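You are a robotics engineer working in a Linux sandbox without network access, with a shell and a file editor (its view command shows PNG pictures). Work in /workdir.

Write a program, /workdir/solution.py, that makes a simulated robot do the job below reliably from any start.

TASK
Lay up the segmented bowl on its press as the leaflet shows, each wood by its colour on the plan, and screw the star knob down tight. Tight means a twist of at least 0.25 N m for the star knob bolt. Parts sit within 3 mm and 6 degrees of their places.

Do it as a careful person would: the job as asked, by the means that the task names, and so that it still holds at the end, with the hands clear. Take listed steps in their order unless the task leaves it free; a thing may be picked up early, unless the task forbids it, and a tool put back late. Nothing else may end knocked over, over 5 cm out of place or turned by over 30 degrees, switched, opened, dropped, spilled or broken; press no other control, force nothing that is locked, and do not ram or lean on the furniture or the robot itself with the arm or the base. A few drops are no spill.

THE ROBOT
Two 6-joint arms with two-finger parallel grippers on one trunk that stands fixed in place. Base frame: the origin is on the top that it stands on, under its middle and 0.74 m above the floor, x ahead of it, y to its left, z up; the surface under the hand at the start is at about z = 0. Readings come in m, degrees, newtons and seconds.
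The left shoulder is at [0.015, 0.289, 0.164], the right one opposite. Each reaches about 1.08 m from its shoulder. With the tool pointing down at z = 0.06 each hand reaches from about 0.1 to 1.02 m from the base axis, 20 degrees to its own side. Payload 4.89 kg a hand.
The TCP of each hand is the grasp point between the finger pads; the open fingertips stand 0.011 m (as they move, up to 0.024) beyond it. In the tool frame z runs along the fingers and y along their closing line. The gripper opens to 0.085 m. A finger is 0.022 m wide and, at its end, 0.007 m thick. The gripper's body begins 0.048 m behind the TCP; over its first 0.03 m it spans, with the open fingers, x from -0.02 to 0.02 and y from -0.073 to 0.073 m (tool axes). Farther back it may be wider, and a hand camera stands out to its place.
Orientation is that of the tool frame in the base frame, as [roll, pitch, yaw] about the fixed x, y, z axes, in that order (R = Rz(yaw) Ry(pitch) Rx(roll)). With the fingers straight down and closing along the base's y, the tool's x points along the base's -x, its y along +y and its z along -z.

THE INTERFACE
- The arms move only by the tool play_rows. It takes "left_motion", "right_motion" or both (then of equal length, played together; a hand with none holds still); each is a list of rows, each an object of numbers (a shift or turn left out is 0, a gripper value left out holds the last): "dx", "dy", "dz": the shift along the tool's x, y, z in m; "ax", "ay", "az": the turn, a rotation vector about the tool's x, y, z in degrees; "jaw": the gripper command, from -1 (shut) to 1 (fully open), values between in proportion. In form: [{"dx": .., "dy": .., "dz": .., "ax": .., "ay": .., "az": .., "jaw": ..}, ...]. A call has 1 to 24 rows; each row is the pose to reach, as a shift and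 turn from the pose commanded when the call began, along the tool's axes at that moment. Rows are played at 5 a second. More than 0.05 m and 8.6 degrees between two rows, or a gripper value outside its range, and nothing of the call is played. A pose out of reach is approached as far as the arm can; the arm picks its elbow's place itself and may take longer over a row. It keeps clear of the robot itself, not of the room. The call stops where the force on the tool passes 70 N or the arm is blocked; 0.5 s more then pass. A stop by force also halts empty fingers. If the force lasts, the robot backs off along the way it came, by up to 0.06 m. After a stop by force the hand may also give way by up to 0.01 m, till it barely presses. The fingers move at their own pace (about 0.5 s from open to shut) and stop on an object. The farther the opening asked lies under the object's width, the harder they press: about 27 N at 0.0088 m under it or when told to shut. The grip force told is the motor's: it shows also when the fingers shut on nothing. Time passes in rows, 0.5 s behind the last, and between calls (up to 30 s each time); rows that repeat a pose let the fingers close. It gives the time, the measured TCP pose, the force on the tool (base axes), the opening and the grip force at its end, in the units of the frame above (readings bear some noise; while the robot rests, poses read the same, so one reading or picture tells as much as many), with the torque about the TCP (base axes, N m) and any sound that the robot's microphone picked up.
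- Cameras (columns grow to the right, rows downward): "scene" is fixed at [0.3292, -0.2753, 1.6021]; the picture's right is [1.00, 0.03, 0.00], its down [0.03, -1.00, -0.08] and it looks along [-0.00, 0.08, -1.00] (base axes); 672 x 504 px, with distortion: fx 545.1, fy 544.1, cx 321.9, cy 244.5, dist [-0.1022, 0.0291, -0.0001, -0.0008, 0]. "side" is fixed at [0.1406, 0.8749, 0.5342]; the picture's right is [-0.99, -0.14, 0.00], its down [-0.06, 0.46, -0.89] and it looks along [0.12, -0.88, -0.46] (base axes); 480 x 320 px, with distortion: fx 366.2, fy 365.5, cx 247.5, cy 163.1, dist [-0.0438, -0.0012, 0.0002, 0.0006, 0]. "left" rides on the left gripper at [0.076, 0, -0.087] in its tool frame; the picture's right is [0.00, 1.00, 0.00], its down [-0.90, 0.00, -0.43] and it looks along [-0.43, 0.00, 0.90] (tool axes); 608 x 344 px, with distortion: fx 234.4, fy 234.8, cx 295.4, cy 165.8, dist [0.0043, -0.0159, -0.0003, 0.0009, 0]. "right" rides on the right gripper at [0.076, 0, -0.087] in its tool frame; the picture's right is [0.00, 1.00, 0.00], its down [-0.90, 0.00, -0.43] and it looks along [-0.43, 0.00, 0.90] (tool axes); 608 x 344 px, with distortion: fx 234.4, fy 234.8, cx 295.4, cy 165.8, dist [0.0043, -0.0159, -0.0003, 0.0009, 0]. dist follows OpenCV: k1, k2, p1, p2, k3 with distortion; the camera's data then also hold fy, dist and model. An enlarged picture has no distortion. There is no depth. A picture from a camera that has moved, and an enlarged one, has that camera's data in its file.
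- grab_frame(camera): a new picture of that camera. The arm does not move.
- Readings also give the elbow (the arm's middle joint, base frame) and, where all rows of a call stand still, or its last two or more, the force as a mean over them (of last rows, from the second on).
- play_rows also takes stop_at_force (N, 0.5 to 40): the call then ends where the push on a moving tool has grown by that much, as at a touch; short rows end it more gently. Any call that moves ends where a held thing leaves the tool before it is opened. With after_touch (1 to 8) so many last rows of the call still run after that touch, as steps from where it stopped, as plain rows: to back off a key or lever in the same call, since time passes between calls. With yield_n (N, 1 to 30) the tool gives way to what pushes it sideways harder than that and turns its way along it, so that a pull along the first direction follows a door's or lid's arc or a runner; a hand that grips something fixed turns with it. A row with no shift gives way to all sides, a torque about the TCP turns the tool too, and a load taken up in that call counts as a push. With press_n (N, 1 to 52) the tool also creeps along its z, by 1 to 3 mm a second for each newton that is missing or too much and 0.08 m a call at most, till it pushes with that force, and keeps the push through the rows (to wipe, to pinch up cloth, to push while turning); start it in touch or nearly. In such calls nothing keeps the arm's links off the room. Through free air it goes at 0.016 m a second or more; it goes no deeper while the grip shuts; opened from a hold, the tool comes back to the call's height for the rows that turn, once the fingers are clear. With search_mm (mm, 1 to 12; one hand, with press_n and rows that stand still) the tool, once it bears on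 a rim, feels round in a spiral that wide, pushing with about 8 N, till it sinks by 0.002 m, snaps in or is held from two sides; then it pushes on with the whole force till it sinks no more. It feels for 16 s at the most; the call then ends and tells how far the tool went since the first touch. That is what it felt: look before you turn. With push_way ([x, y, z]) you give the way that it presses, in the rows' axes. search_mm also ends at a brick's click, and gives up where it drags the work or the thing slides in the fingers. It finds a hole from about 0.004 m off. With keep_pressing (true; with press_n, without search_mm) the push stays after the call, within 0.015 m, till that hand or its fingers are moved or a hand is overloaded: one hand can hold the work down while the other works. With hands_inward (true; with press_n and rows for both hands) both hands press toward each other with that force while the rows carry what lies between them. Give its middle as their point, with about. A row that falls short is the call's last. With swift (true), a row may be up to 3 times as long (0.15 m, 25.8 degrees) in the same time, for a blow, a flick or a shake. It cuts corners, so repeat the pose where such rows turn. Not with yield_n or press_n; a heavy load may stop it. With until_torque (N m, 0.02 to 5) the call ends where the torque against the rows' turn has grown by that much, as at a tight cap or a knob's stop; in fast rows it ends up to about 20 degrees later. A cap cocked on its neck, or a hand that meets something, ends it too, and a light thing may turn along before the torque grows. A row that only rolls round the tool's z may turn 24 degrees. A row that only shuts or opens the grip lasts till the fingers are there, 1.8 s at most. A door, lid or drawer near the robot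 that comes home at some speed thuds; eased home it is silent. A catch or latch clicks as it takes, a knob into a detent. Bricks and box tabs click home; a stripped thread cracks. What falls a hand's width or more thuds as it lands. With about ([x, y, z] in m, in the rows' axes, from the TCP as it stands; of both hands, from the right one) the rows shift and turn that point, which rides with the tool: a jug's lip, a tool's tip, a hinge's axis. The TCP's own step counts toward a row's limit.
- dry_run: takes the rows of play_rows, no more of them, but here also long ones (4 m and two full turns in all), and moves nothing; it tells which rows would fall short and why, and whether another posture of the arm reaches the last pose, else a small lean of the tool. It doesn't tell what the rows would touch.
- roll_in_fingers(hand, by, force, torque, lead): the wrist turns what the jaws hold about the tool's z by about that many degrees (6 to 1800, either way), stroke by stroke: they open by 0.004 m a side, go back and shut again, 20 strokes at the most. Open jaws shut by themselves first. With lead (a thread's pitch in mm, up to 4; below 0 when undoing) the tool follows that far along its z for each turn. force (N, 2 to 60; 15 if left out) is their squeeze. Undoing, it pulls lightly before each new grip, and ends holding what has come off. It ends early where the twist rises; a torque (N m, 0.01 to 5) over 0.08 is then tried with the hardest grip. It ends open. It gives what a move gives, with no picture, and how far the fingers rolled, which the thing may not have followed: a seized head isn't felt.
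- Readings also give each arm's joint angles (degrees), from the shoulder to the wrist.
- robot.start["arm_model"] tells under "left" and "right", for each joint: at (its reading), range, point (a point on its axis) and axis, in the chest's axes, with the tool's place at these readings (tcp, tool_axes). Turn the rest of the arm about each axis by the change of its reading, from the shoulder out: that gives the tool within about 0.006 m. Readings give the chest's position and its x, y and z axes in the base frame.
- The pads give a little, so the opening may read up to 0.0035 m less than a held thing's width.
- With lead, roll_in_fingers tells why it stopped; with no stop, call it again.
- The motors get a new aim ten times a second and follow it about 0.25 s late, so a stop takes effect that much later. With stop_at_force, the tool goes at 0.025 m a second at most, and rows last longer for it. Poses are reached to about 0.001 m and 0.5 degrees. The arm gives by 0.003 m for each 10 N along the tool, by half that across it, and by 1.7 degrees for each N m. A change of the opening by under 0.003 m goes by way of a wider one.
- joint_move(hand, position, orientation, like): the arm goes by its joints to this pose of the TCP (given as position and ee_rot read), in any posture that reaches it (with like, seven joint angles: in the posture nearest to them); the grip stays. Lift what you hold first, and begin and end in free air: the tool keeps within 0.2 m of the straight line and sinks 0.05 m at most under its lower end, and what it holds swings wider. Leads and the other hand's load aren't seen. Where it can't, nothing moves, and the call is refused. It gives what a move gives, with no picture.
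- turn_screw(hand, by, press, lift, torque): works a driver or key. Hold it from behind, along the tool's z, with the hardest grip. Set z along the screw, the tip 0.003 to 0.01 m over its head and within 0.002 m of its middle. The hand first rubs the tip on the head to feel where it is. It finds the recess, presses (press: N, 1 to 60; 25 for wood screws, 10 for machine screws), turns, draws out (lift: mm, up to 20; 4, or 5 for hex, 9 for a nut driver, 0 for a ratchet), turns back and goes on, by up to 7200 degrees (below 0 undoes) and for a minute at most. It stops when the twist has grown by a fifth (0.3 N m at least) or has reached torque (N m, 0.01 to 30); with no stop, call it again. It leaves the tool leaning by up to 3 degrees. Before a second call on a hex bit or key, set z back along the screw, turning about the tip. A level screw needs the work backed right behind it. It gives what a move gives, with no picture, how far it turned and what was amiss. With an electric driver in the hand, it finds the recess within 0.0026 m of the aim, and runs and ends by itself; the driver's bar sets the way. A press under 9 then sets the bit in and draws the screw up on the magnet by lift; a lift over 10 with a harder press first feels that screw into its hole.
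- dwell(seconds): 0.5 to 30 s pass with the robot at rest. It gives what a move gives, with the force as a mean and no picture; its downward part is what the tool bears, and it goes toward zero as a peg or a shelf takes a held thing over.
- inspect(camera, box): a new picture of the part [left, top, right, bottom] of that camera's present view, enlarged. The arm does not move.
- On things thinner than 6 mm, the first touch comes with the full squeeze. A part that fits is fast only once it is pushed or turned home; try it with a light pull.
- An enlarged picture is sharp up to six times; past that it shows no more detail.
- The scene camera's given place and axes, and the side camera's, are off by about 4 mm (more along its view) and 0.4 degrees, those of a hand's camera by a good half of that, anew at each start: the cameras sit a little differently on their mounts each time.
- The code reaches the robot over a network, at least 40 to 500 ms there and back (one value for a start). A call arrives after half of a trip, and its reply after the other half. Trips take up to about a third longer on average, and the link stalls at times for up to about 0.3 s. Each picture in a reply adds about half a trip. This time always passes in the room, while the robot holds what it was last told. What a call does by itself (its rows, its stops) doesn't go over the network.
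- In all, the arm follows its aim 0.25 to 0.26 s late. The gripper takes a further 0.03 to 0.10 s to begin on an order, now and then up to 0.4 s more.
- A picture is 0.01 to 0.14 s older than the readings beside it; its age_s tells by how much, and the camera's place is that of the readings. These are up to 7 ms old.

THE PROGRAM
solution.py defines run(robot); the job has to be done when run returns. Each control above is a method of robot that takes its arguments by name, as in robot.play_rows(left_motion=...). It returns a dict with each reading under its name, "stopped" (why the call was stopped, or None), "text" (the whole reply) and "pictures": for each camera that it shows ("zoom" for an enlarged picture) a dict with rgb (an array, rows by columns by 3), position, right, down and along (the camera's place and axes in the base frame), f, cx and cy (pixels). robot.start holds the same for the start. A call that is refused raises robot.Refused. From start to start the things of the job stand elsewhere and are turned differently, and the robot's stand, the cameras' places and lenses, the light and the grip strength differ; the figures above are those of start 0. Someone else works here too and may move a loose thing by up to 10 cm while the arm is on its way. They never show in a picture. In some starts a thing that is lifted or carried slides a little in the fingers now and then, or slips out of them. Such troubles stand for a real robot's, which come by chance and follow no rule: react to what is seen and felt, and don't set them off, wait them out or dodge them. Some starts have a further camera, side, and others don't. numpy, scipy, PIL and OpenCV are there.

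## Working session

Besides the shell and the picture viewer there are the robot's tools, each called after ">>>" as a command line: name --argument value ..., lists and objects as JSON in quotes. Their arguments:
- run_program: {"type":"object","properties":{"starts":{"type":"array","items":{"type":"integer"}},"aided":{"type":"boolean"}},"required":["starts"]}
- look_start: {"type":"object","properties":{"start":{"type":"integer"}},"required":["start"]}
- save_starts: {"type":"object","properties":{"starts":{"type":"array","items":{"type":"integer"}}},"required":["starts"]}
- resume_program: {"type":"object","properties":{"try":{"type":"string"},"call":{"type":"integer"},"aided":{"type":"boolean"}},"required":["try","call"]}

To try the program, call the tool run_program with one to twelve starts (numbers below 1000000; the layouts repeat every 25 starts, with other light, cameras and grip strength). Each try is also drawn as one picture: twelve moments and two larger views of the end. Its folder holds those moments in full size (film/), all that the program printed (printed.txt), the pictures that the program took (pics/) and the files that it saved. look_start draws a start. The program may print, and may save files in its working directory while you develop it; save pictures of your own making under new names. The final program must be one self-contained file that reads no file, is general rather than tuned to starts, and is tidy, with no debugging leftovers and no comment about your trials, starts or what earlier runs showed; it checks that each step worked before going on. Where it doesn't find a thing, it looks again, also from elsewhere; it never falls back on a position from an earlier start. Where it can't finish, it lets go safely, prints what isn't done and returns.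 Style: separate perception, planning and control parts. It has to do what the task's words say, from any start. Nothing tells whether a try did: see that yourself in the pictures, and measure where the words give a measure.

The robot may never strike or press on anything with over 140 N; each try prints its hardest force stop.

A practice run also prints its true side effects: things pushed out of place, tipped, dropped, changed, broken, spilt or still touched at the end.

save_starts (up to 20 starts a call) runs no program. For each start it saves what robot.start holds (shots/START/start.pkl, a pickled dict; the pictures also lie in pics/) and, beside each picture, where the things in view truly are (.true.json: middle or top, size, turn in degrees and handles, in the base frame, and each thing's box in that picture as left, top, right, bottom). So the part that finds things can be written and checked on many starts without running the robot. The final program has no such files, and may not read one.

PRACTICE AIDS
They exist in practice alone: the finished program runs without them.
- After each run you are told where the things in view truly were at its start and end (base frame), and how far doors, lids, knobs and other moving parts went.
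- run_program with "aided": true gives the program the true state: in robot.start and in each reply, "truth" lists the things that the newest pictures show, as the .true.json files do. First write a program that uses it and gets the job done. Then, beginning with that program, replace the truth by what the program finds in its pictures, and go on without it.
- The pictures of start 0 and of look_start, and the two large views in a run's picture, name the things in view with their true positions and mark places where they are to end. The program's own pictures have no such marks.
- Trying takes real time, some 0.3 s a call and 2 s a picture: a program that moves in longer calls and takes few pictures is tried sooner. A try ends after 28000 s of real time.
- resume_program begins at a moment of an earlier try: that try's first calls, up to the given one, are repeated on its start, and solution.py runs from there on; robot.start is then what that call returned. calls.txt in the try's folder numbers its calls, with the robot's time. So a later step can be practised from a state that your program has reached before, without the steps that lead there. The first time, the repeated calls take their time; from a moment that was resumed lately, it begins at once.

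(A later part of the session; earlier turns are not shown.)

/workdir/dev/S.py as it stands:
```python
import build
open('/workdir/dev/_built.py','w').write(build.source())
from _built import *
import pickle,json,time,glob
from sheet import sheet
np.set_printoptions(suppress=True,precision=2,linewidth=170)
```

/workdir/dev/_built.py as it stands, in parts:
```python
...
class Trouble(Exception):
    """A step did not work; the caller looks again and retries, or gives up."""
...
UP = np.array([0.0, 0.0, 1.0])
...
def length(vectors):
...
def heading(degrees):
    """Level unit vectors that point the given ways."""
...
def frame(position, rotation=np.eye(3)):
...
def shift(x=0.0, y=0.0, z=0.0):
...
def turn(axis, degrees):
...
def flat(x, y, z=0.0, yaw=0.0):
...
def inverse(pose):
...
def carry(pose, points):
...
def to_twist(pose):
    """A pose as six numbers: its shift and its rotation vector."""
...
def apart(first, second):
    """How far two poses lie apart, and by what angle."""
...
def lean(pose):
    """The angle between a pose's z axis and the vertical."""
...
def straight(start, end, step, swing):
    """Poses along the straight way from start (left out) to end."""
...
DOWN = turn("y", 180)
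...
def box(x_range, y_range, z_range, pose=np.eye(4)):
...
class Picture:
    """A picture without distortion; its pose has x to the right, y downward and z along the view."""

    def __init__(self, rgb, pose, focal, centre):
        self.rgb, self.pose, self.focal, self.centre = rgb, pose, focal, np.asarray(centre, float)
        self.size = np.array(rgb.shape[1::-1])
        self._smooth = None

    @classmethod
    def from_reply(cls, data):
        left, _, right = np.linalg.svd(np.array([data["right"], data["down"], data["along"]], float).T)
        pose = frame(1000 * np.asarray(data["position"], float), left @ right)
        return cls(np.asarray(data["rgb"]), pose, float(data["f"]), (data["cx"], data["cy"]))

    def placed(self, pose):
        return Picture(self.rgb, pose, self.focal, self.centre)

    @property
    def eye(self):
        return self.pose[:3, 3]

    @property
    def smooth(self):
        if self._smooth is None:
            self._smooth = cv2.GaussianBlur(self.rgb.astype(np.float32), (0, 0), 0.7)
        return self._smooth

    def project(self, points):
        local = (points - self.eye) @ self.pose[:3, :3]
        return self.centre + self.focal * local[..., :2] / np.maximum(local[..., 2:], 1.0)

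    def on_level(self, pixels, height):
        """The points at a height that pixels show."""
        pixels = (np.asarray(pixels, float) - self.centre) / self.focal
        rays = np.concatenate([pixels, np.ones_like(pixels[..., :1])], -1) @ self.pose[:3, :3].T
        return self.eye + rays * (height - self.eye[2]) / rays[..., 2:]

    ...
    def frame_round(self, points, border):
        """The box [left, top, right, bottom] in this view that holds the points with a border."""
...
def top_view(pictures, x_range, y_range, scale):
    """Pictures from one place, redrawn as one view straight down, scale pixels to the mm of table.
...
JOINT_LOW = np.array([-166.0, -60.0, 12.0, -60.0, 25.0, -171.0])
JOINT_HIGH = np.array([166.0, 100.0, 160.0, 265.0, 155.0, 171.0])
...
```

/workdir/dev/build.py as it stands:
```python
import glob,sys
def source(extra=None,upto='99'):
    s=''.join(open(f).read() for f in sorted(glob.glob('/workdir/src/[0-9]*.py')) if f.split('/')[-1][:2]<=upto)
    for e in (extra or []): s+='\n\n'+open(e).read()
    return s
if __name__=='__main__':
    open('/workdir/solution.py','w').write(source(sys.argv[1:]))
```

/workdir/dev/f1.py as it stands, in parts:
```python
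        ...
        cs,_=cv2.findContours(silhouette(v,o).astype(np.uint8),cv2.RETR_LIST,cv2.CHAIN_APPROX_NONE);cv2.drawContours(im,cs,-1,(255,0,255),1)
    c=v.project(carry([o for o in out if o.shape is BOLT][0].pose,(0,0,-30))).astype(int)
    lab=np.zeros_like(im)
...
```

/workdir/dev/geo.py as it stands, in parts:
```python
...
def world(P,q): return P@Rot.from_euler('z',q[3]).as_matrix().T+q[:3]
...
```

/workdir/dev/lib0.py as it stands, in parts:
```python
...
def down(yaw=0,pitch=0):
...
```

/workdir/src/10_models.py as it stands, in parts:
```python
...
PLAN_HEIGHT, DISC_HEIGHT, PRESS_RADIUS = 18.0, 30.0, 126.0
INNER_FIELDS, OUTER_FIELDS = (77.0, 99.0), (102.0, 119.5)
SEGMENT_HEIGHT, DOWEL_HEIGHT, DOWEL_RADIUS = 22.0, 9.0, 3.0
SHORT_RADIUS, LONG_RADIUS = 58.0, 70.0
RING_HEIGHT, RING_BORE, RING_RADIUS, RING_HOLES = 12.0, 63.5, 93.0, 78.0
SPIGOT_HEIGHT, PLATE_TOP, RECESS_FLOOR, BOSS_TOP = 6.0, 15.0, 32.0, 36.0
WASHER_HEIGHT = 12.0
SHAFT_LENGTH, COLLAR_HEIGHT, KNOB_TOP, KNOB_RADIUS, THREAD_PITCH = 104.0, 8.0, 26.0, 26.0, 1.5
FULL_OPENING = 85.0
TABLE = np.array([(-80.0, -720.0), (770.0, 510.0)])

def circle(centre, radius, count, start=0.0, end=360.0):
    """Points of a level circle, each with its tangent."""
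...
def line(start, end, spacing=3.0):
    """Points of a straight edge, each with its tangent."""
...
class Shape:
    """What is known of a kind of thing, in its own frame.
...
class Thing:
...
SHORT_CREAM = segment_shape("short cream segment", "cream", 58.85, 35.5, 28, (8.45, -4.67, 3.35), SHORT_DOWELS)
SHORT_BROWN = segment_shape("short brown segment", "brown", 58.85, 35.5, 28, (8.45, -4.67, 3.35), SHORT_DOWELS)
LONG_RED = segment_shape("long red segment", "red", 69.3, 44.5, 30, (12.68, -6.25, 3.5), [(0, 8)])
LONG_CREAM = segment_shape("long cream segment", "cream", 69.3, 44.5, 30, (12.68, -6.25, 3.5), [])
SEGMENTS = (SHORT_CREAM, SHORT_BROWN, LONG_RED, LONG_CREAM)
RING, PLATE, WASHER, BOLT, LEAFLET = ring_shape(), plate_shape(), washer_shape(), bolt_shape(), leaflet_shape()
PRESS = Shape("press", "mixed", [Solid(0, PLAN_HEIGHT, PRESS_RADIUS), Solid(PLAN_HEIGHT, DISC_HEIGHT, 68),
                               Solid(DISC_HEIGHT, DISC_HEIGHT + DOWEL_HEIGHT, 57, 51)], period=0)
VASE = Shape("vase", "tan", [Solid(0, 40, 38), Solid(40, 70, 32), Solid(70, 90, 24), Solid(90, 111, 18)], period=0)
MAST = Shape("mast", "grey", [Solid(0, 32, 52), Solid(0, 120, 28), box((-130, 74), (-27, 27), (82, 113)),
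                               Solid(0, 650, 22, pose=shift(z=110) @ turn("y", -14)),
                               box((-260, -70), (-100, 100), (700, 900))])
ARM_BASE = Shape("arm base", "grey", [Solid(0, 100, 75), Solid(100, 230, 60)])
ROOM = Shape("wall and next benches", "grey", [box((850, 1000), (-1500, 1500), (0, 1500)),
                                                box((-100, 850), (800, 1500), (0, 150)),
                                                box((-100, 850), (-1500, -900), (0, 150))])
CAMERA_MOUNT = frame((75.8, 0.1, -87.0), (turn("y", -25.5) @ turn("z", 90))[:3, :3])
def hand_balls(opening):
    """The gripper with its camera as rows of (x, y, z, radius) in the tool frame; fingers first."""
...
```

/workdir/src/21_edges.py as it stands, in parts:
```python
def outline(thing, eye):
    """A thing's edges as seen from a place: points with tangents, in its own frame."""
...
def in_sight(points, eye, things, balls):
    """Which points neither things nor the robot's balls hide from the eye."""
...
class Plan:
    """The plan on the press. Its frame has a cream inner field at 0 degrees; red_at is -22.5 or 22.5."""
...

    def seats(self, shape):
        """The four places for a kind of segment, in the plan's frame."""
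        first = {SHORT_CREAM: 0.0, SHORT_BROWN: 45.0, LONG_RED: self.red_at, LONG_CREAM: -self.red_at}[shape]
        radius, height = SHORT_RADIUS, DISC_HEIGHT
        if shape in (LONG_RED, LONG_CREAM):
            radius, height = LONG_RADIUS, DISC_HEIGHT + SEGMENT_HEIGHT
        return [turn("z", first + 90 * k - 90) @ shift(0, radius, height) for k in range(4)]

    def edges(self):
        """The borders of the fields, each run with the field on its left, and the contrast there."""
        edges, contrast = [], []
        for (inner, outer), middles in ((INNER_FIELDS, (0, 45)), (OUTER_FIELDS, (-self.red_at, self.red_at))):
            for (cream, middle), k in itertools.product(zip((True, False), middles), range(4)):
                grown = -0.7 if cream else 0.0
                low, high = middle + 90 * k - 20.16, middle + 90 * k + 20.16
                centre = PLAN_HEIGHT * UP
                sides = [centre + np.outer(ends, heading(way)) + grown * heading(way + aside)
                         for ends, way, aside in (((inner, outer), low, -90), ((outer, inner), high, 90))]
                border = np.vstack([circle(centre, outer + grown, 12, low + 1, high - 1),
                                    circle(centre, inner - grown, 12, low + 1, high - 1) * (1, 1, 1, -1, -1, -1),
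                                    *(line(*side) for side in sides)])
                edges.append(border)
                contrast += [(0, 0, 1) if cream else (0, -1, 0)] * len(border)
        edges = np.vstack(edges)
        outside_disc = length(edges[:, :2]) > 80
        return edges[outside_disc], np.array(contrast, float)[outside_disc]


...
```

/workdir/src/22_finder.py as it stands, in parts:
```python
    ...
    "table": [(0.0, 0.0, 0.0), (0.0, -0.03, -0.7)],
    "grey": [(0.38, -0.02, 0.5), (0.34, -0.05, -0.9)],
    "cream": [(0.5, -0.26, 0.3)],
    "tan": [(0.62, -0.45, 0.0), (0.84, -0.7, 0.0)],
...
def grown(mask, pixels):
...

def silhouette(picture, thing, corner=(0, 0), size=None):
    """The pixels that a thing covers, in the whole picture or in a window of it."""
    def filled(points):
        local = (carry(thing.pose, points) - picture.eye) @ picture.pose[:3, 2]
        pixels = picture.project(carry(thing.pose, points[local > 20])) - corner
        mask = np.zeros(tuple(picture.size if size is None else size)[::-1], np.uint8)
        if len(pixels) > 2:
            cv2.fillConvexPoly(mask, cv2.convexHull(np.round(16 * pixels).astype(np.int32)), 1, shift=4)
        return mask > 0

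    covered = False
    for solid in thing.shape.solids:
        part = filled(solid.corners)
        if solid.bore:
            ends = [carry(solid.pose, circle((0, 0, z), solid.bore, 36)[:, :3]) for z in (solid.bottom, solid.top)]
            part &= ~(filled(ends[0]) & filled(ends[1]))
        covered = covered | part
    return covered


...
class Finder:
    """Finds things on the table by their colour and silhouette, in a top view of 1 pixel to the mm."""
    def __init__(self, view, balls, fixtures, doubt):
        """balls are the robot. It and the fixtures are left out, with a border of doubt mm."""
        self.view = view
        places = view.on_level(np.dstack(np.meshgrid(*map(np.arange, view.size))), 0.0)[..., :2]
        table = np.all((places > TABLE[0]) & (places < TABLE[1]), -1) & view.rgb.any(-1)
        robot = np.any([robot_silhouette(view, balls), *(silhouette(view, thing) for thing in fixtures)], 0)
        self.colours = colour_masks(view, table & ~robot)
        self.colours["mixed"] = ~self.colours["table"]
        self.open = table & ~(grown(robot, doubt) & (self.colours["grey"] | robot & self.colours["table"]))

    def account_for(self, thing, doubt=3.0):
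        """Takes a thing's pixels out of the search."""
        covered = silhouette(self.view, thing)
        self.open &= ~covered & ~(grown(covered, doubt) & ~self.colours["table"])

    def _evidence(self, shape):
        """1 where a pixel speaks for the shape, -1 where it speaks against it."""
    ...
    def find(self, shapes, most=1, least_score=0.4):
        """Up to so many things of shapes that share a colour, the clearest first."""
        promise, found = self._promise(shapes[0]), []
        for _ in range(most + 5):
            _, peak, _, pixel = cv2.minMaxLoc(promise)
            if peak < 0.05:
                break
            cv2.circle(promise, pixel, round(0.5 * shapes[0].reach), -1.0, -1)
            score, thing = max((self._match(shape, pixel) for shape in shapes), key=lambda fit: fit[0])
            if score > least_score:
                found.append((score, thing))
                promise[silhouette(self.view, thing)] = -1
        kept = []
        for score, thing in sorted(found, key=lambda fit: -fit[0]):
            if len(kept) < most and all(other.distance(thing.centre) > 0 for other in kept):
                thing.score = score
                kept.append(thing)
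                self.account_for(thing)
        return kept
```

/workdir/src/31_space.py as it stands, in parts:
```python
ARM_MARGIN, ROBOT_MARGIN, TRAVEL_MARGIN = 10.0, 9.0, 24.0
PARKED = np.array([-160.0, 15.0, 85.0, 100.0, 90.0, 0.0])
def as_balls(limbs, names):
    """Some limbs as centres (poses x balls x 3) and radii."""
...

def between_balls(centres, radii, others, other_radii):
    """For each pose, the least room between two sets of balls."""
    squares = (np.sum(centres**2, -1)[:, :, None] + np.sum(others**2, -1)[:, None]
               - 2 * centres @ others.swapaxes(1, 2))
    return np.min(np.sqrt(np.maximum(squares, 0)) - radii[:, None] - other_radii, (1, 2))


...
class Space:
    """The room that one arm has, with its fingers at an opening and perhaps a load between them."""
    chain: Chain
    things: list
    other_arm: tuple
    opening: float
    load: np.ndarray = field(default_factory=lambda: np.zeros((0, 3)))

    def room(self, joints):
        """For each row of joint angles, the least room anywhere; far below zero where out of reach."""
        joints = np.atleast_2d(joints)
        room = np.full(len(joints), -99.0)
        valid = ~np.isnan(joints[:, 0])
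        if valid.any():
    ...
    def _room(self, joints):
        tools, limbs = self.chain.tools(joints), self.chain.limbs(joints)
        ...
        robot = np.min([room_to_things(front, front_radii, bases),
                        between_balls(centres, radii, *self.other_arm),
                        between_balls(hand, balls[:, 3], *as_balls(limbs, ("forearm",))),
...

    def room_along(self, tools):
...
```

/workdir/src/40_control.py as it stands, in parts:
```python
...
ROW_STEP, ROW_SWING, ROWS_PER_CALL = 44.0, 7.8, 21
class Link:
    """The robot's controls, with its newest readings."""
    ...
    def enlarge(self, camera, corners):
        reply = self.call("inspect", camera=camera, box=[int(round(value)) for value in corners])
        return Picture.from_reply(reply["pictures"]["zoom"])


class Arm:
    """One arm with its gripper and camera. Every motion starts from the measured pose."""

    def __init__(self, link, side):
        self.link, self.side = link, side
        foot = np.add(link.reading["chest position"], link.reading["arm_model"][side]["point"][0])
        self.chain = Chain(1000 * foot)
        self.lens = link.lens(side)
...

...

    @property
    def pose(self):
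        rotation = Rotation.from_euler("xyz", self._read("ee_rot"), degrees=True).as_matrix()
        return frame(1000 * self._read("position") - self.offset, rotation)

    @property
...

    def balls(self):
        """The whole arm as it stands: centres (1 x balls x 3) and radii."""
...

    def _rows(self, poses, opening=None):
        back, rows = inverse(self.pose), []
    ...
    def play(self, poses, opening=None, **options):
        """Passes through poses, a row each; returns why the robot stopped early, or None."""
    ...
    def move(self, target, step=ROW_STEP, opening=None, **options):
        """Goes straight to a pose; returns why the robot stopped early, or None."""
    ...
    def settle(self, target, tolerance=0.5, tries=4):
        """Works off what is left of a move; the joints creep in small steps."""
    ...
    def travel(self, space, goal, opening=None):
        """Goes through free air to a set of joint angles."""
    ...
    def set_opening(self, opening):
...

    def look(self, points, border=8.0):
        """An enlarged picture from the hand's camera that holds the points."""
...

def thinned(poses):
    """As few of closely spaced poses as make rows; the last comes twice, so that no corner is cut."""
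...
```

View /workdir/dev/a.png

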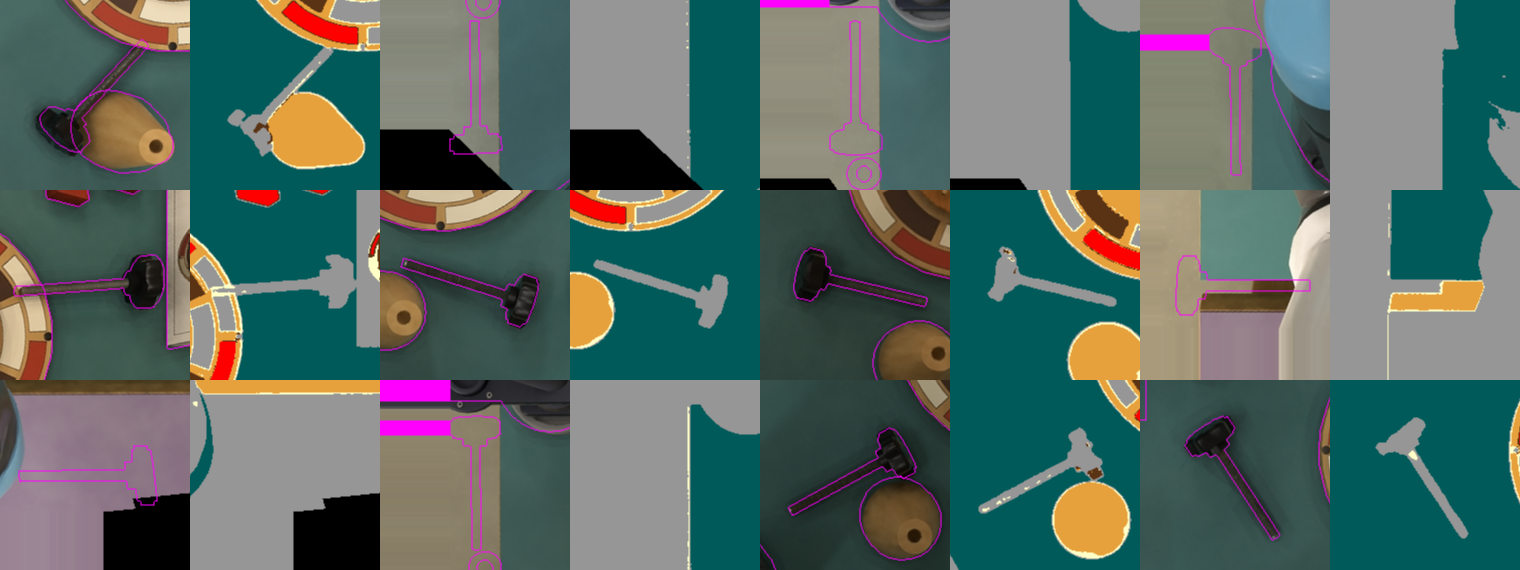

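```bash
cd /workdir; python - <<'EOF'
p='/workdir/src/22_finder.py';s=open(p).read()
s=s.replace('''(0.34, -0.05, -0.9)],''','''(0.34, -0.05, -0.9), (0.14, -0.03, -1.6)],''')
s=s.replace('''        self.open = table & ~(''','''        table &= hull_of_largest(self.colours["table"] & ~grown(robot, doubt) & table)
        self.open = table & ~(''')
s=s.replace('''def silhouette(''','''def hull_of_largest(mask):
    """The convex hull of a mask's largest patch."""
    patches, _ = cv2.findContours(mask.astype(np.uint8), cv2.RETR_EXTERNAL, cv2.CHAIN_APPROX_SIMPLE)
    hull = np.zeros(mask.shape, np.uint8)
    if patches:
        cv2.fillConvexPoly(hull, cv2.convexHull(max(patches, key=cv2.contourArea)), 1)
    return hull > 0


def silhouette(''',1)
open(p,'w').write(s)
p='/workdir/src/10_models.py';s=open(p).read()
s=s.replace("[(-80.0, -720.0), (770.0, 510.0)]","[(-40.0, -720.0), (770.0, 560.0)]")
open(p,'w').write(s)
p='/workdir/dev/f1.py';s=open(p).read()
s=s.replace("    c=v.project(","    if s==11: cv2.imwrite('b.png',im[100:700,100:900,::-1])\n    c=v.project(")
open(p,'w').write(s)
EOF
cd dev; python f1.py 5 9 4 0 2 3 7 10 11 12 15 19 | cut -c1-40,165- | paste - -; python -c "
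import cv2,numpy as np
a=cv2.imread('a.png');b=cv2.imread('b.png');b=cv2.resize(b,None,fx=570/600,fy=570/600);cv2.imwrite('a.png',np.hstack([a,b]))"
```

```text
5 6.3 23 p0.98 l0.34 pp0.98 rr0.94 v0.720.75 skb0.32 w0.80	     16 [-4.22 -0.43 -1.  ] [1.64 2.6  2
9 7.1 23 p0.97 l0.34 pp0.97 rr0.93 v0.730.90 skb0.62 w0.85	     16 [8.39 6.38 1.  ] [2.42 2.23 2.  
4 7.3 23 p0.98 l0.41 pp0.97 rr0.94 v0.710.85 skb0.56 w0.88	     16 [7.68 9.81 0.  ] [0.66 1.17 1.  
0 8.5 23 p1.00 l0.64 pp0.95 rr0.90 v0.710.88 skb0.62 w0.84	     16 [-1.16 -8.48  0.  ] [2.41 1.94 2
2 8.4 23 p0.98 l0.32 pp0.96 rr0.93 v0.740.87 skb0.77 w0.80	     15 [ 6.17 -7.46  0.  ] [1.41 1.32 2
3 7.6 23 p1.00 l0.49 pp0.98 rr0.94 v0.730.88 skb0.76 w0.82	     16 [4.4  5.87 0.  ] [1.31 1.78 1.  
7 9.3 23 p0.93 l0.50 pp0.90 rr0.92 v0.750.90 skb0.68 w0.85	     16 [ 9.07 -1.35 -0.  ] [1.7  1.05 2
10 7.2 23 p0.98 l0.36 pp0.97 rr0.93 v0.7s0.91 skb0.52 w0.83	     16 [ 0.98 -4.11 -0.5 ] [2.29 1.83 1
11 7.3 23 p0.99 l0.35 pp0.97 rr0.92 v0.7s0.87 skb0.69 w0.83	     16 [-2.53 -1.56  0.  ] [1.55 1.28 2
12 7.9 23 p0.98 l0.34 pp0.97 rr0.94 v0.7s0.90 skb0.74 w0.87	     16 [ 8.13 -1.56  0.  ] [1.77 1.42 1
15 8.1 23 p0.98 l0.41 pp0.81 rr0.95 v0.7s0.85 skb0.75 w0.82	     16 [-5.59  2.61  0.  ] [0.97 1.79 2
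19 8.2 23 p0.99 l0.41 pp0.96 rr0.93 v0.7s0.91 skb0.71 w0.87	     16 [-7.27 -0.66  0.  ] [1.43 1.54 1
```

View /workdir/dev/a.png

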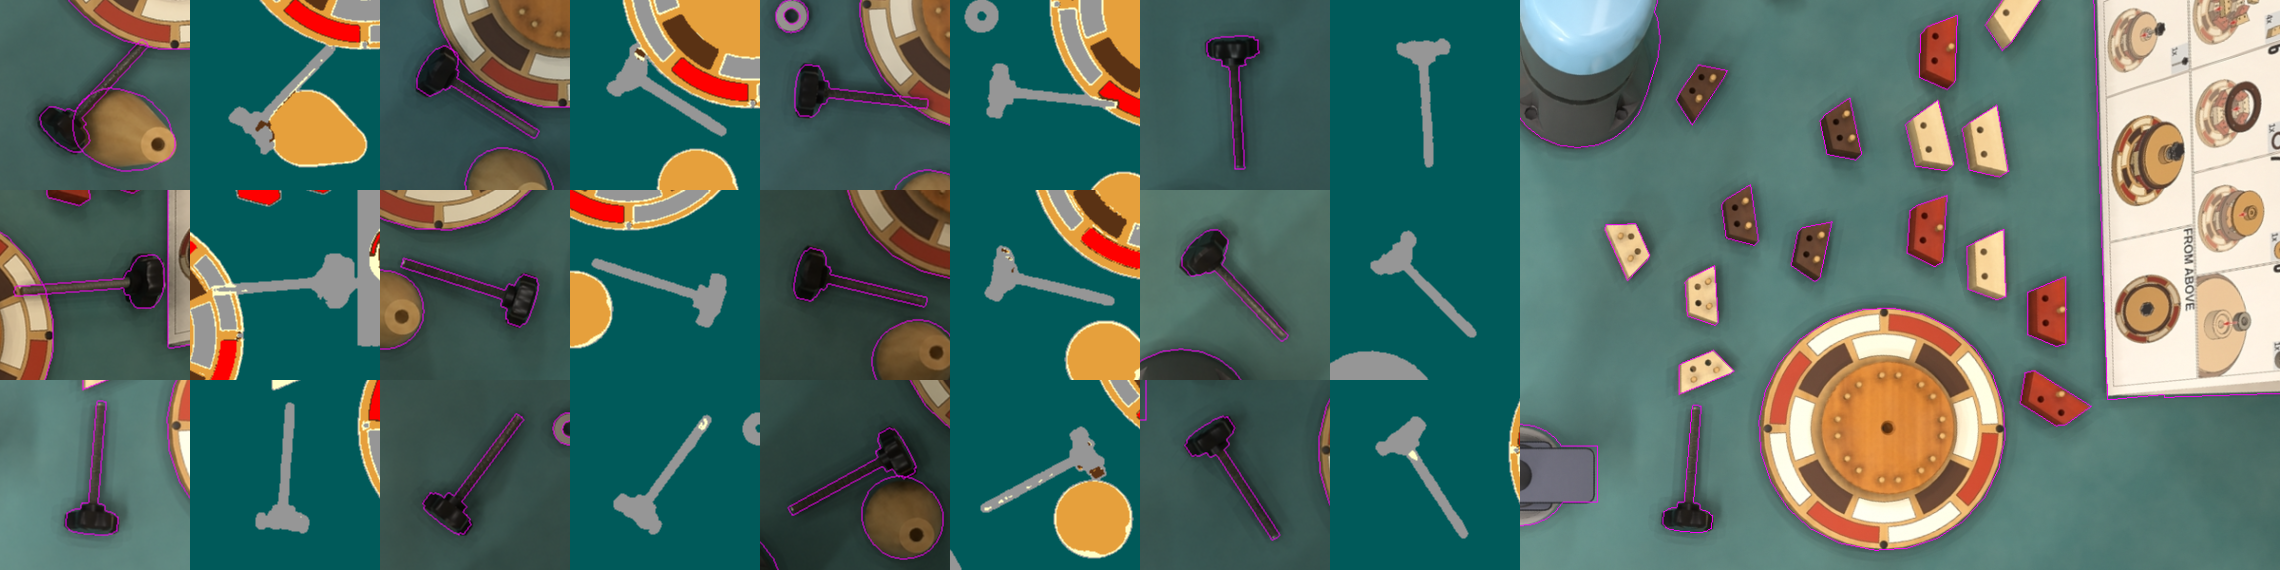

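```bash
cd /workdir; python - <<'EOF'
p='/workdir/src/22_finder.py';s=open(p).read()
s=s.replace('''"cream": [(0.5, -0.26, 0.3)],''','''"cream": [(0.5, -0.26, 0.3), (0.45, -0.16, 1.0)],''')
s=s.replace('''        covered = silhouette(self.view, thing)
        self.open &= ~covered & ~(grown(covered, doubt) & ~self.colours["table"])
''','''        covered = silhouette(self.view, thing)
        covered |= grown(covered, doubt) & ~self.colours["table"]
        self.open &= ~covered | (self.colours["grey"] if thing.shape is VASE else False)
''')
s=s.replace("                thing.score = score\n","                thing.score = score #DEV\n")
open(p,'w').write(s)

p='/workdir/src/21_edges.py';s=open(p).read()
a=s.index('    def seats(self, shape)');b=s.index('    def edges(self)')
s=s[:a]+'''    @classmethod
    def read(cls, view, press):
        """The plan as a top view shows it: the rings of fields repeat four times a turn."""
        angles = np.arange(0, 360, 3)

        def phase(fields, weights):
            points = carry(press.pose, np.mean(fields) * heading(angles) + PLAN_HEIGHT * UP)
            colours = cv2.remap(view.smooth, view.project(points)[None].astype(np.float32), None, cv2.INTER_LINEAR)[0]
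            return math.degrees(np.angle(np.log(colours + 4) @ weights @ np.exp(4j * np.radians(angles)))) / 4

        cream, red = phase(INNER_FIELDS, (0, 1, 0)), phase(OUTER_FIELDS, (1, -1, 0))
        return cls(press.pose @ turn("z", cream), 22.5 if (red - cream) % 90 < 45 else -22.5)

    def seats(self, shape):
        """The poses in which a segment or the rim ring may sit."""
        first = {SHORT_CREAM: 0.0, SHORT_BROWN: 45.0, LONG_CREAM: -self.red_at}.get(shape, self.red_at)
        layer = 2 if shape is RING else int(shape in (LONG_RED, LONG_CREAM))
        place = shift(0, (SHORT_RADIUS, LONG_RADIUS, 0)[layer], DISC_HEIGHT + layer * SEGMENT_HEIGHT)
        return [self.pose @ turn("z", first + 90 * k - 90) @ place for k in range(4)]

'''+s[b:]
open(p,'w').write(s)

p='/workdir/src/31_space.py';s=open(p).read()
s=s.replace('''def between_balls(''','''def arm_balls(chain, joints, opening):
    """A whole arm as rows of (x, y, z, radius)."""
    limbs, hand = chain.limbs(joints), hand_balls(opening)
    centres, radii = as_balls(limbs, limbs)
    return np.vstack([np.c_[centres[0], radii], np.c_[carry(chain.tools(joints)[0], hand[:, :3]), hand[:, 3]]])


def between_balls(''',1)
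s=s.replace("    other_arm: tuple\n","    other_arm: np.ndarray\n")
s=s.replace("between_balls(centres, radii, *self.other_arm)","between_balls(centres, radii, self.other_arm[None, :, :3], self.other_arm[:, 3])")
open(p,'w').write(s)

p='/workdir/src/40_control.py';s=open(p).read()
a=s.index('    def balls(self)');b=s.index('    def _rows')
s=s[:a]+'''    @property
    def balls(self):
        return arm_balls(self.chain, self.joints, self.opening)

'''+s[b:]
a=s.index('    def look(self');b=s.index('def thinned')
s=s[:a]+'''    def look(self, points=None, border=8.0):
        """A view from the hand's camera, enlarged to the points: the picture, and the hand in it."""
        lens = self.lens.placed(self.pose @ CAMERA_MOUNT @ self.camera_error)
        picture = self.link.enlarge(self.side, (0, 0, *lens.size) if points is None else lens.frame_round(points, border))
        self.offset += (self.pose - picture.pose @ inverse(CAMERA_MOUNT))[:3, 3]
        hand = hand_balls(self.opening)
        return picture.placed(picture.pose @ self.camera_error), np.c_[carry(self.pose, hand[:, :3]), hand[:, 3]]


'''+s[b:]
s=s.replace('''        return Picture.from_reply(reply["pictures"]["zoom"])
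''','''        return Picture.from_reply(reply["pictures"]["zoom"])

    def tiles(self, camera, count):
        """A camera's whole view, in count by count enlarged pieces."""
        size = self.lens(camera).size
        return [self.enlarge(camera, np.r_[np.maximum(size * corner / count - 6, 0),
                                           np.minimum(size * np.add(corner, 1) / count + 6, size)])
                for corner in itertools.product(range(count), repeat=2)]
''')
open(p,'w').write(s)
EOF
cat > src/23_world.py <<'EOF'


COUNTS = {SHORT_CREAM: 4, SHORT_BROWN: 4, LONG_RED: 4, LONG_CREAM: 4, RING: 1, PLATE: 1, WASHER: 1, BOLT: 1}
SEARCH_ORDER = ((PLATE,), (RING,), (VASE,), (SHORT_BROWN,), (LONG_RED,), (SHORT_CREAM, LONG_CREAM), (BOLT,), (WASHER,))
UNSEEN = Shape("what may stand on the table", "mixed", [
    box((290, 850), (-700, 700), (0, 115)), box((-100, 850), (-700, 700), (0, 40)),
    box((0, 6), (-300, 300), (0, 306), shift(590, 150) @ turn("y", 29))])


class World:
    """What is known to stand where."""

    def __init__(self, shoulders):
        self.robot = [Thing(MAST, np.eye(4))] + [Thing(ARM_BASE, shift(x, y)) for x, y, _ in shoulders]
        self.fixtures = [Thing(UNSEEN, np.eye(4))]
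        self.loose, self.seated = [], []
        self.plan = None

    def things(self, without=None):
        everything = [Thing(ROOM, np.eye(4)), *self.robot, *self.fixtures, *self.loose, *self.seated]
        return [thing for thing in everything if thing is not without]

    def near(self, thing, distance=60.0):
        return [other for other in self.things(thing) if other.distance(thing.centre) < distance + thing.shape.reach]

    def count(self, shape):
        return sum(thing.shape is shape for thing in self.seated)

    def on_press(self, shape):
        return next(thing for thing in self.seated if thing.shape is shape)

    def missing(self):
        """The kinds of parts of which fewer are known than the job needs."""
        return [shape for shape, count in COUNTS.items()
                if sum(thing.shape is shape for thing in self.loose + self.seated) < count]

    def find_fixtures(self, view, balls):
        """Finds the press with its plan, and the leaflet."""
        finder = Finder(view, balls, self.robot, 18)
        press, leaflet = finder.find([PRESS], least_score=0.6), finder.find([LEAFLET], least_score=0.12)
        if not press:
            raise Trouble("the press is not in sight")
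        self.plan = fit_plan(Plan.read(view, press[0]), [(view, balls)], press, np.zeros(6), (6, 3, 2))[0]
        self.fixtures = [Thing(PRESS, self.plan.pose), *leaflet]

    def find_loose(self, view, balls, doubt):
        """Replaces what is known of the loose things by what a top view of the whole table shows."""
        finder = Finder(view, balls, self.robot, doubt)
        for thing in self.fixtures + self.seated:
            finder.account_for(thing)
        self.loose = []
        for shapes in SEARCH_ORDER:
            wanted = sum(COUNTS.get(shape, 1) - self.count(shape) for shape in shapes)
            self.loose += finder.find(shapes, wanted) if wanted else []

    def seats(self, shape, plan):
        """The poses in which a kind of part may go onto the press now."""
        if shape in (PLATE, WASHER, BOLT):
            below, height = {PLATE: (RING, RING_HEIGHT - SPIGOT_HEIGHT), WASHER: (PLATE, RECESS_FLOOR),
                             BOLT: (WASHER, WASHER_HEIGHT)}[shape]
            x, y, z = self.on_press(below).pose[:3, 3]
            return [flat(x, y, z + height, yaw) for yaw in range(0, 360, 30)]
        return [seat for seat in plan.seats(shape)
                if all(length(seat[:3, 3] - thing.pose[:3, 3]) > 10 for thing in self.seated)]


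def on_table(thing, views, others, doubt):
    """Fits a thing that rests on something and may be doubt mm off. Returns it and its support."""
    tilt = 0.5 if lean(thing.pose) < 3 else 4.0
    spread = (doubt, doubt, 1.0 + tilt / 2, tilt, tilt, min(doubt, 8.0) * bool(thing.shape.period))
    reaches = [reach for reach in (6.0, 3.0) if reach <= doubt] + [1.5, 0.8, 0.5]
    return refine(thing, views, spread, reaches, others, frame(thing.centre))


def in_hand(thing, views, tool):
    """Fits a thing that the pads hold: it may have slid between them, or turned about their line."""
    return refine(thing, views, (3.0, 0.8, 3.0, 1.5, 5.0, 1.5), (4.0, 2.0, 1.0, 0.6), axes=tool)
EOF
cat > src/32_transfer.py <<'EOF'


HOVER, LEAST_ROOM = 70.0, 1.0


@dataclass(eq=False)
class Transfer:
    """A thing, the grip and arm that take it, the gap beside each open finger, and where it goes."""
    side: str
    thing: Thing
    grip: Grip
    gap: float
    cost: float
    target: np.ndarray = None

    @property
    def opening(self):
        return min(FULL_OPENING, self.grip.width + 2 * self.gap)


def waiting_height(shape):
    """How far above its seat a part waits before it goes down."""
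    return SHAFT_LENGTH + 20 if shape is BOLT else 45.0


def tightness(room):
    return 8 / (np.maximum(room, 0) + 0.5)


class Planner:
    """Chooses arms, grips and places. The arm that does not work is taken to be parked."""

    def __init__(self, world, chains):
        self.world, self.chains = world, chains
        self.failed = []

    def space(self, side, opening, without=None, held=None, other_arm=None):
        """The room of an arm; held is the pose in the tool frame of the thing left out."""
        if other_arm is None:
            other_arm = arm_balls(next(chain for name, chain in self.chains.items() if name != side), PARKED, FULL_OPENING)
        load = np.zeros((0, 3)) if held is None else carry(held, without.shape.skin)
        return Space(self.chains[side], self.world.things(without), other_arm, opening, load)

    def way_in(self, side, tools, opening, without):
        """The least room for the open hand on its way along the tool to each pose."""
        space, room = self.space(side, opening, without), np.full(len(tools), 40.0)
        for back in (0, 12, 28, 48, HOVER):
            alive = room > 0
            room[alive] = np.minimum(room[alive], space.room_along(tools[alive] @ shift(z=-back)))
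        return room

    def holds(self, side, thing, grips):
        """The grips with which an arm can take a thing as it lies."""
        options = []
        for width in {grip.width for grip in grips}:
            chosen = [grip for grip in grips if grip.width == width and (thing.pose @ grip.tool)[2, 2] < -0.4]
            tools = np.reshape([thing.pose @ grip.tool for grip in chosen], (-1, 4, 4))
            shut = self.space(side, width, thing).room_along(tools)
            gaps = np.array([6.0, 4.5, 3.0])
            rooms = np.array([np.minimum(shut, self.way_in(side, tools, width + 2 * gap, thing)) for gap in gaps])
            costs = tightness(rooms) + tightness(gaps)[:, None]
            for index, (grip, tool) in enumerate(zip(chosen, tools)):
                best = np.argmin(costs[:, index])
                if rooms[best, index] > LEAST_ROOM:
                    tries = sum(name == side and apart(tool, other) < (15, 0) and apart(tool, other)[1] < 12
                                for name, other in self.failed)
                    cost = costs[best, index] + grip.cost + 0.02 * lean(tool @ DOWN) + 6 * tries
                    options.append(Transfer(side, thing, grip, gaps[best], cost))
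        return options

    def deliveries(self, hold, targets):
        """A hold completed by each of the targets at which the arm can set the thing down."""
        side, thing, grip = hold.side, hold.thing, hold.grip
        targets = np.array([target for target in targets if (target @ grip.tool)[2, 2] < -0.15]).reshape(-1, 4, 4)
        tools, chain = targets @ grip.tool, self.chains[side]
        room = self.way_in(side, tools, grip.width + 8, thing)
        loaded = self.space(side, grip.width, thing, inverse(grip.tool))
        alive = room > LEAST_ROOM
        room[alive] = np.minimum(room[alive], loaded.room_along(shift(z=waiting_height(thing.shape)) @ tools[alive]))
        joints, start = chain.joints(tools), chain.joints(thing.pose @ grip.tool)
        slack = np.min(np.minimum(joints - JOINT_LOW, JOINT_HIGH - joints), 1)
        costs = hold.cost + tightness(room) + tightness(slack) + 0.004 * np.abs(joints - start).sum(1)
        return [Transfer(side, thing, grip, hold.gap, cost + 0.02 * lean(tool @ DOWN), target)
                for target, tool, cost, free in zip(targets, tools, costs, room) if free > LEAST_ROOM]

    def onto_press(self, things, seats, working):
        """The best way to take one of the things straight to a seat; seats are given for each arm."""
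        options = []
        for side, thing in itertools.product(self.chains, things):
            holds = self.holds(side, thing, [grip for grip in thing.shape.grips if grip.exact])
            for hold in sorted(holds, key=lambda option: option.cost)[:12]:
                options += self.deliveries(hold, seats[side])
        return min(options, key=lambda option: option.cost + 2.5 * (option.side != working), default=None)
EOF
cat > src/50_job.py <<'EOF'


# ======================================================================================
# The job
# ======================================================================================

# yaw and tilt of the tool, and its distance from the middle of the plan
CALIBRATION_VIEWS = ((0, 0, 130), (90, 20, 100), (180, 0, 110), (-90, -15, 170), (-150, 20, 150), (45, -20, 100))
GOOD_SUPPORT = 0.6


class Job:
    def __init__(self, robot):
        self.link = Link(robot)
        self.arms = {side: Arm(self.link, side) for side in ("left", "right")}
        self.world = World([arm.chain.shoulder for arm in self.arms.values()])
        self.planner = Planner(self.world, {side: arm.chain for side, arm in self.arms.items()})
        self.plans = {}
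        self.scene_error = np.eye(4)
        self.working = None

    # ---- Getting about

    def go(self, arm, goal, without=None, held=None, opening=None):
        """Brings an arm through free air to joint angles, or to a tool pose."""
        joints = goal if goal.ndim == 1 else arm.chain.joints(goal)[0]
        if np.isnan(joints).any():
            raise Trouble(f"a pose is out of the {arm.side} arm's reach")
        other = next(other for other in self.arms.values() if other is not arm)
        space = self.planner.space(arm.side, max(arm.opening, opening or 0), without, held, other.balls)
        arm.travel(space, joints, opening)

    def park(self):
        for arm in self.arms.values():
            if np.abs(arm.joints - PARKED).max() > 4:
                self.go(arm, PARKED)
        self.working = None

    def call_up(self, side):
        """The arm that is to work now, with the other one out of its way."""
        if self.working != side:
            self.park()
        self.working = side
        return self.arms[side]

    # ---- Looking

    def overview(self):
        """A top view of the whole table from the scene camera, and the robot's balls."""
        self.park()
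        tiles = [tile.placed(self.scene_error @ tile.pose) for tile in self.link.tiles("scene", 3)]
        return top_view(tiles, (-100, 850), (-750, 600), 1.0), np.vstack([arm.balls for arm in self.arms.values()])

    def calibrate(self, arm):
        """Measures the plan with a hand's camera, and with it how that camera is mounted."""
        plan, views = self.world.plan, []
        middle = plan.pose[:3, 3] + PLAN_HEIGHT * UP
        rim = circle(middle, PRESS_RADIUS, 16)[:, :3]
        tools = np.array([frame(middle) @ turn("z", yaw) @ turn("y", tilt) @ DOWN @ shift(z=-distance)
                          for yaw, tilt, distance in CALIBRATION_VIEWS])
        tools = tools[self.planner.space(arm.side, arm.opening).room_along(tools) > TRAVEL_MARGIN]
        for tool in tools[np.argsort(arm.chain.joints(tools)[:, 5])]:
            self.go(arm, tool)
            views.append(arm.look(rim, 20))
        things = self.world.things()
        plan = fit_plan(plan, views, things, np.zeros(6), (18, 10, 5))[0]
        plan, error, support = fit_plan(plan, views, things, (4, 4, 4, 0.5, 0.5, 0.5), (7, 4, 2, 1))
        if len(views) < 3 or support < GOOD_SUPPORT:
            raise Trouble(f"the {arm.side} camera does not make out the plan")
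        self.plans[arm.side], arm.camera_error = plan, arm.camera_error @ error

    def get_ready(self):
        view, balls = self.overview()
        self.world.find_fixtures(view, balls)
        self.world.find_loose(view, balls, 18)
        for side in ("right", "left"):
            self.calibrate(self.call_up(side))
        self.scene_error = self.plans["left"].pose @ inverse(self.world.plan.pose)
        view = view.placed(self.scene_error @ view.pose)
        self.world.find_fixtures(view, balls)
        self.world.find_loose(view, balls, 8)

    def measure(self, arm, thing, doubt):
        """Brings the pose of a thing that rests up to date, from where the hand is."""
        view = arm.look(carry(thing.pose, thing.shape.corners), doubt + 6)
        fitted, support = on_table(thing, [view], self.world.near(thing), doubt)
        if support < GOOD_SUPPORT:
            raise Trouble(f"the {thing.shape.name} is not where it was")
        thing.pose = fitted.pose

    def measure_held(self, arm, thing, held):
        """The pose in the tool frame of the thing in the hand; held is where it was last."""
        thing.pose = arm.pose @ held
        view = arm.look(carry(thing.pose, thing.shape.corners), 10)
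        fitted, support = in_hand(thing, [view], arm.pose)
        if support < GOOD_SUPPORT:
            raise Trouble(f"the {thing.shape.name} is not seen in the hand")
        thing.pose = fitted.pose
        return inverse(arm.pose) @ fitted.pose

    # ---- Handling

    def pick(self, arm, transfer):
        """Takes a thing up; returns its pose in the tool frame."""
        thing, grip = transfer.thing, transfer.grip
        self.go(arm, thing.pose @ grip.tool @ shift(z=-HOVER), opening=transfer.opening)
        self.measure(arm, thing, 6.0)
        tool = thing.pose @ grip.tool
        arm.move(tool @ shift(z=-30))
        arm.settle(tool @ shift(z=-30), 0.8)
        if arm.move(tool, stop_at_force=8):
            raise Trouble(f"the fingers met something beside the {thing.shape.name}")
        arm.settle(tool, 0.8, 2)
        arm.set_opening(0)
        if not -5 < arm.opening - grip.width < 4:
            raise Trouble(f"the fingers did not close on the {thing.shape.name}")
        held = inverse(grip.tool)
        stopped = arm.play([shift(z=10) @ tool, *straight(shift(z=10) @ tool, tool @ shift(z=-HOVER), 30, ROW_SWING)])
        if stopped:
            raise Trouble(f"lifting the {thing.shape.name}: {stopped}")
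        return held

    def seat_segment(self, arm, thing, held, seat):
        self.go(arm, shift(z=waiting_height(thing.shape)) @ seat @ inverse(held), thing, held)
        held = self.measure_held(arm, thing, held)

        def tool_at(height, outward=0.0):
            return seat @ shift(0, outward, height) @ inverse(held)

        def error():
            return to_twist(inverse(seat) @ arm.pose @ held)

        arm.move(tool_at(34, 3))
        print("at 34", error())
        print(arm.move(tool_at(12, 3), stop_at_force=6), error(), arm.force)
        print(arm.move(tool_at(11), stop_at_force=6), error(), arm.force)
        arm.settle(tool_at(11), 0.4)
        print("settled", error(), arm.force)
        print(arm.move(tool_at(-1), stop_at_force=10), error(), arm.force)
        print(arm.play([arm.pose] * 6, press_n=22), error(), arm.force)
        if error()[2] > 3:
            print(arm.play([arm.pose] * 6, press_n=22, search_mm=3), error(), arm.force)
        arm.set_opening(arm.opening + 10)
        arm.move(arm.pose @ shift(z=-HOVER))
        thing.pose = seat
        self.world.loose.remove(thing)
        self.world.seated.append(thing)
        self.measure(arm, thing, 3.0)
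        print("SEATED", to_twist(inverse(seat) @ thing.pose))

    def fit_next(self, shape):
        things = [thing for thing in self.world.loose if thing.shape is shape]
        seats = {side: self.world.seats(shape, plan) for side, plan in self.plans.items()}
        transfer = self.planner.onto_press(things, seats, self.working)
        if transfer is None:
            raise Trouble(f"no way to take the {shape.name}")
        print("==", shape.name, transfer.side, transfer.thing.pose[:2, 3], transfer.gap, round(transfer.cost, 1))
        arm = self.call_up(transfer.side)
        held = self.pick(arm, transfer)
        self.seat_segment(arm, transfer.thing, held, transfer.target)
EOF
cat > dev/hooks.py <<'EOF'
import pickle, time as _time, builtins, traceback
np.set_printoptions(suppress=True, precision=2, linewidth=200)
_log = open('log.txt', 'w')
_n = [0]
def print(*a, **k):
    builtins.print(*a, file=_log, flush=True)
_call = Link.call
def _logged(self, control, **a):
    _n[0] += 1
    r = _call(self, control, **a)
    if control not in ('inspect',):
        extra = {k: v for k, v in a.items() if 'motion' not in k}
        rows = [len(v) for k, v in a.items() if 'motion' in k]
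        if r.get('stopped') or extra or control != 'play_rows':
            print(f'   [{_n[0]} t={r.get("time_s")}] {control} {rows} {extra} ->', r['text'].split('\n')[0][:330] if control != 'dry_run' else r['text'][:200])
    return r
Link.call = _logged
_refine = refine
_fits = [0]
def refine(thing, views, spread, reaches, others=(), axes=None):
    out, support = _refine(thing, views, spread, reaches, others, axes)
    _fits[0] += 1
    print(f'   fit{_fits[0]} call{_n[0]} {thing.shape.name} sup {support:.2f} moved', to_twist(inverse(thing.pose) @ out.pose), 'at', out.pose[:3, 3])
    pic, balls = views[0]
    im = pic.rgb.copy()
    for t, col in ((thing, (0, 120, 255)), (out, (255, 0, 255))):
        P = carry(t.pose, outline(t, pic.eye)[:, :3])
        for u in pic.project(P[in_sight(P, pic.eye, [t, *others], balls)]):
            if abs(u).max() < 4000: cv2.circle(im, tuple(np.round(u * 8).astype(int)), 8 if t is out else 4, col, -1, cv2.LINE_AA, 3)
    cv2.imwrite(f'fit{_fits[0]:03d}.jpg', im[..., ::-1])
    pickle.dump(dict(shape=thing.shape.name, pose=thing.pose, out=out.pose, views=[((cv2.imencode('.png', p.rgb)[1], p.pose, p.focal, p.centre), b) for p, b in views], spread=spread, reaches=reaches, axes=axes,
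                     others=[(o.shape.name, o.pose) for o in others]), open(f'fit{_fits[0]:03d}.pkl', 'wb'))
    return out, support
_fit_plan = fit_plan
def fit_plan(plan, views, *a):
    r = _fit_plan(plan, views, *a)
    print('   plan', len(views), to_twist(r[0].pose), r[0].red_at, 'cam', to_twist(r[1]), round(r[2], 2))
    return r
def save_state(job, name):
    w = job.world
    pickle.dump(dict(plans={s: (p.pose, p.red_at) for s, p in job.plans.items()}, cam={s: a.camera_error for s, a in job.arms.items()}, off={s: a.offset for s, a in job.arms.items()},
                     scene=job.scene_error, working=job.working, n=_n[0], **{k: [(t.shape.name, t.pose) for t in getattr(w, k)] for k in ('fixtures', 'loose', 'seated')}), open(name + '.pkl', 'wb'))
    print('STATE', name, 'after call', _n[0])
SHAPES = {s.name: s for s in (*COUNTS, VASE, LEAFLET, PRESS, UNSEEN, MAST, ROOM, ARM_BASE)}
EOF
cat > dev/t1.py <<'EOF'
def run(robot):
    job = Job(robot)
    try:
        job.get_ready(); save_state(job, 'ready')
        for shape in SEGMENTS:
            for k in range(4):
                job.fit_next(shape)
        save_state(job, 'segs')
    except Exception:
        print(traceback.format_exc())
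EOF
cd dev; python build.py hooks.py t1.py; python -c "import sys;sys.path.insert(0,'..');import solution"; rm -f log.txt
```

```text
(no output)
```

>>> run_program --starts '[1]'

```text
start 1: the program ran to its end; ended at 593 s after 345 calls; force stops 0; side effects: sb high5 is still touched; picture: runs/010_start1/film.png
truly, at the start (base frame, m): short cream segment middle [0.151, 0.143, 0.016], turned 15.0 degrees; short brown segment middle [0.298, 0.236, 0.016], turned -114.0 degrees; short cream segment middle [0.204, 0.392, 0.016], turned 110.0 degrees; short brown segment middle [0.366, 0.254, 0.016], turned -77.0 degrees; short cream segment middle [0.217, 0.217, 0.016], turned -117.0 degrees; short brown segment middle [0.367, 0.145, 0.016], turned -89.0 degrees; short cream segment middle [0.311, 0.141, 0.016], turned 64.0 degrees; short brown segment middle [0.277, 0.355, 0.016], turned 147.0 degrees; long red segment middle [0.426, 0.151, 0.016], turned -116.0 degrees; long cream segment middle [0.531, 0.257, 0.011], turned -92.0 degrees; long red segment middle [0.384, 0.343, 0.016], turned -115.0 degrees; long cream segment middle [0.373, 0.442, 0.011], turned 6.0 degrees; long red segment middle [0.559, 0.077, 0.016], turned -77.0 degrees; long cream segment middle [0.444, 0.245, 0.011], turned -88.0 degrees; long red segment middle [0.495, 0.149, 0.016], turned -92.0 degrees; long cream segment middle [0.488, 0.428, 0.011], turned -24.0 degrees
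truly, at the end (base frame, m): short cream segment middle [0.38, 0.008, 0.048], turned 0.0 degrees; short brown segment middle [0.421, -0.091, 0.048], turned -135.0 degrees; short cream segment middle [0.38, -0.108, 0.048], turned 179.0 degrees; short brown segment middle [0.421, -0.009, 0.048], turned -47.0 degrees; short cream segment middle [0.438, -0.05, 0.048], turned -89.0 degrees; short brown segment middle [0.339, -0.009, 0.048], turned 44.0 degrees; short cream segment middle [0.322, -0.05, 0.048], turned 89.0 degrees; short brown segment middle [0.339, -0.091, 0.048], turned 135.0 degrees; long red segment middle [0.445, -0.077, 0.07], turned -113.0 degrees; long cream segment middle [0.531, 0.257, 0.011], turned -92.0 degrees; long red segment middle [0.315, -0.022, 0.07], turned 67.0 degrees; long cream segment middle [0.373, 0.442, 0.011], turned 6.0 degrees; long red segment middle [0.407, 0.015, 0.07], turned -22.0 degrees; long cream segment middle [0.412, 0.284, 0.011], turned -85.0 degrees; long red segment middle [0.353, -0.114, 0.07], turned 157.0 degrees; long cream segment middle [0.488, 0.428, 0.011], turned -24.0 degrees
```

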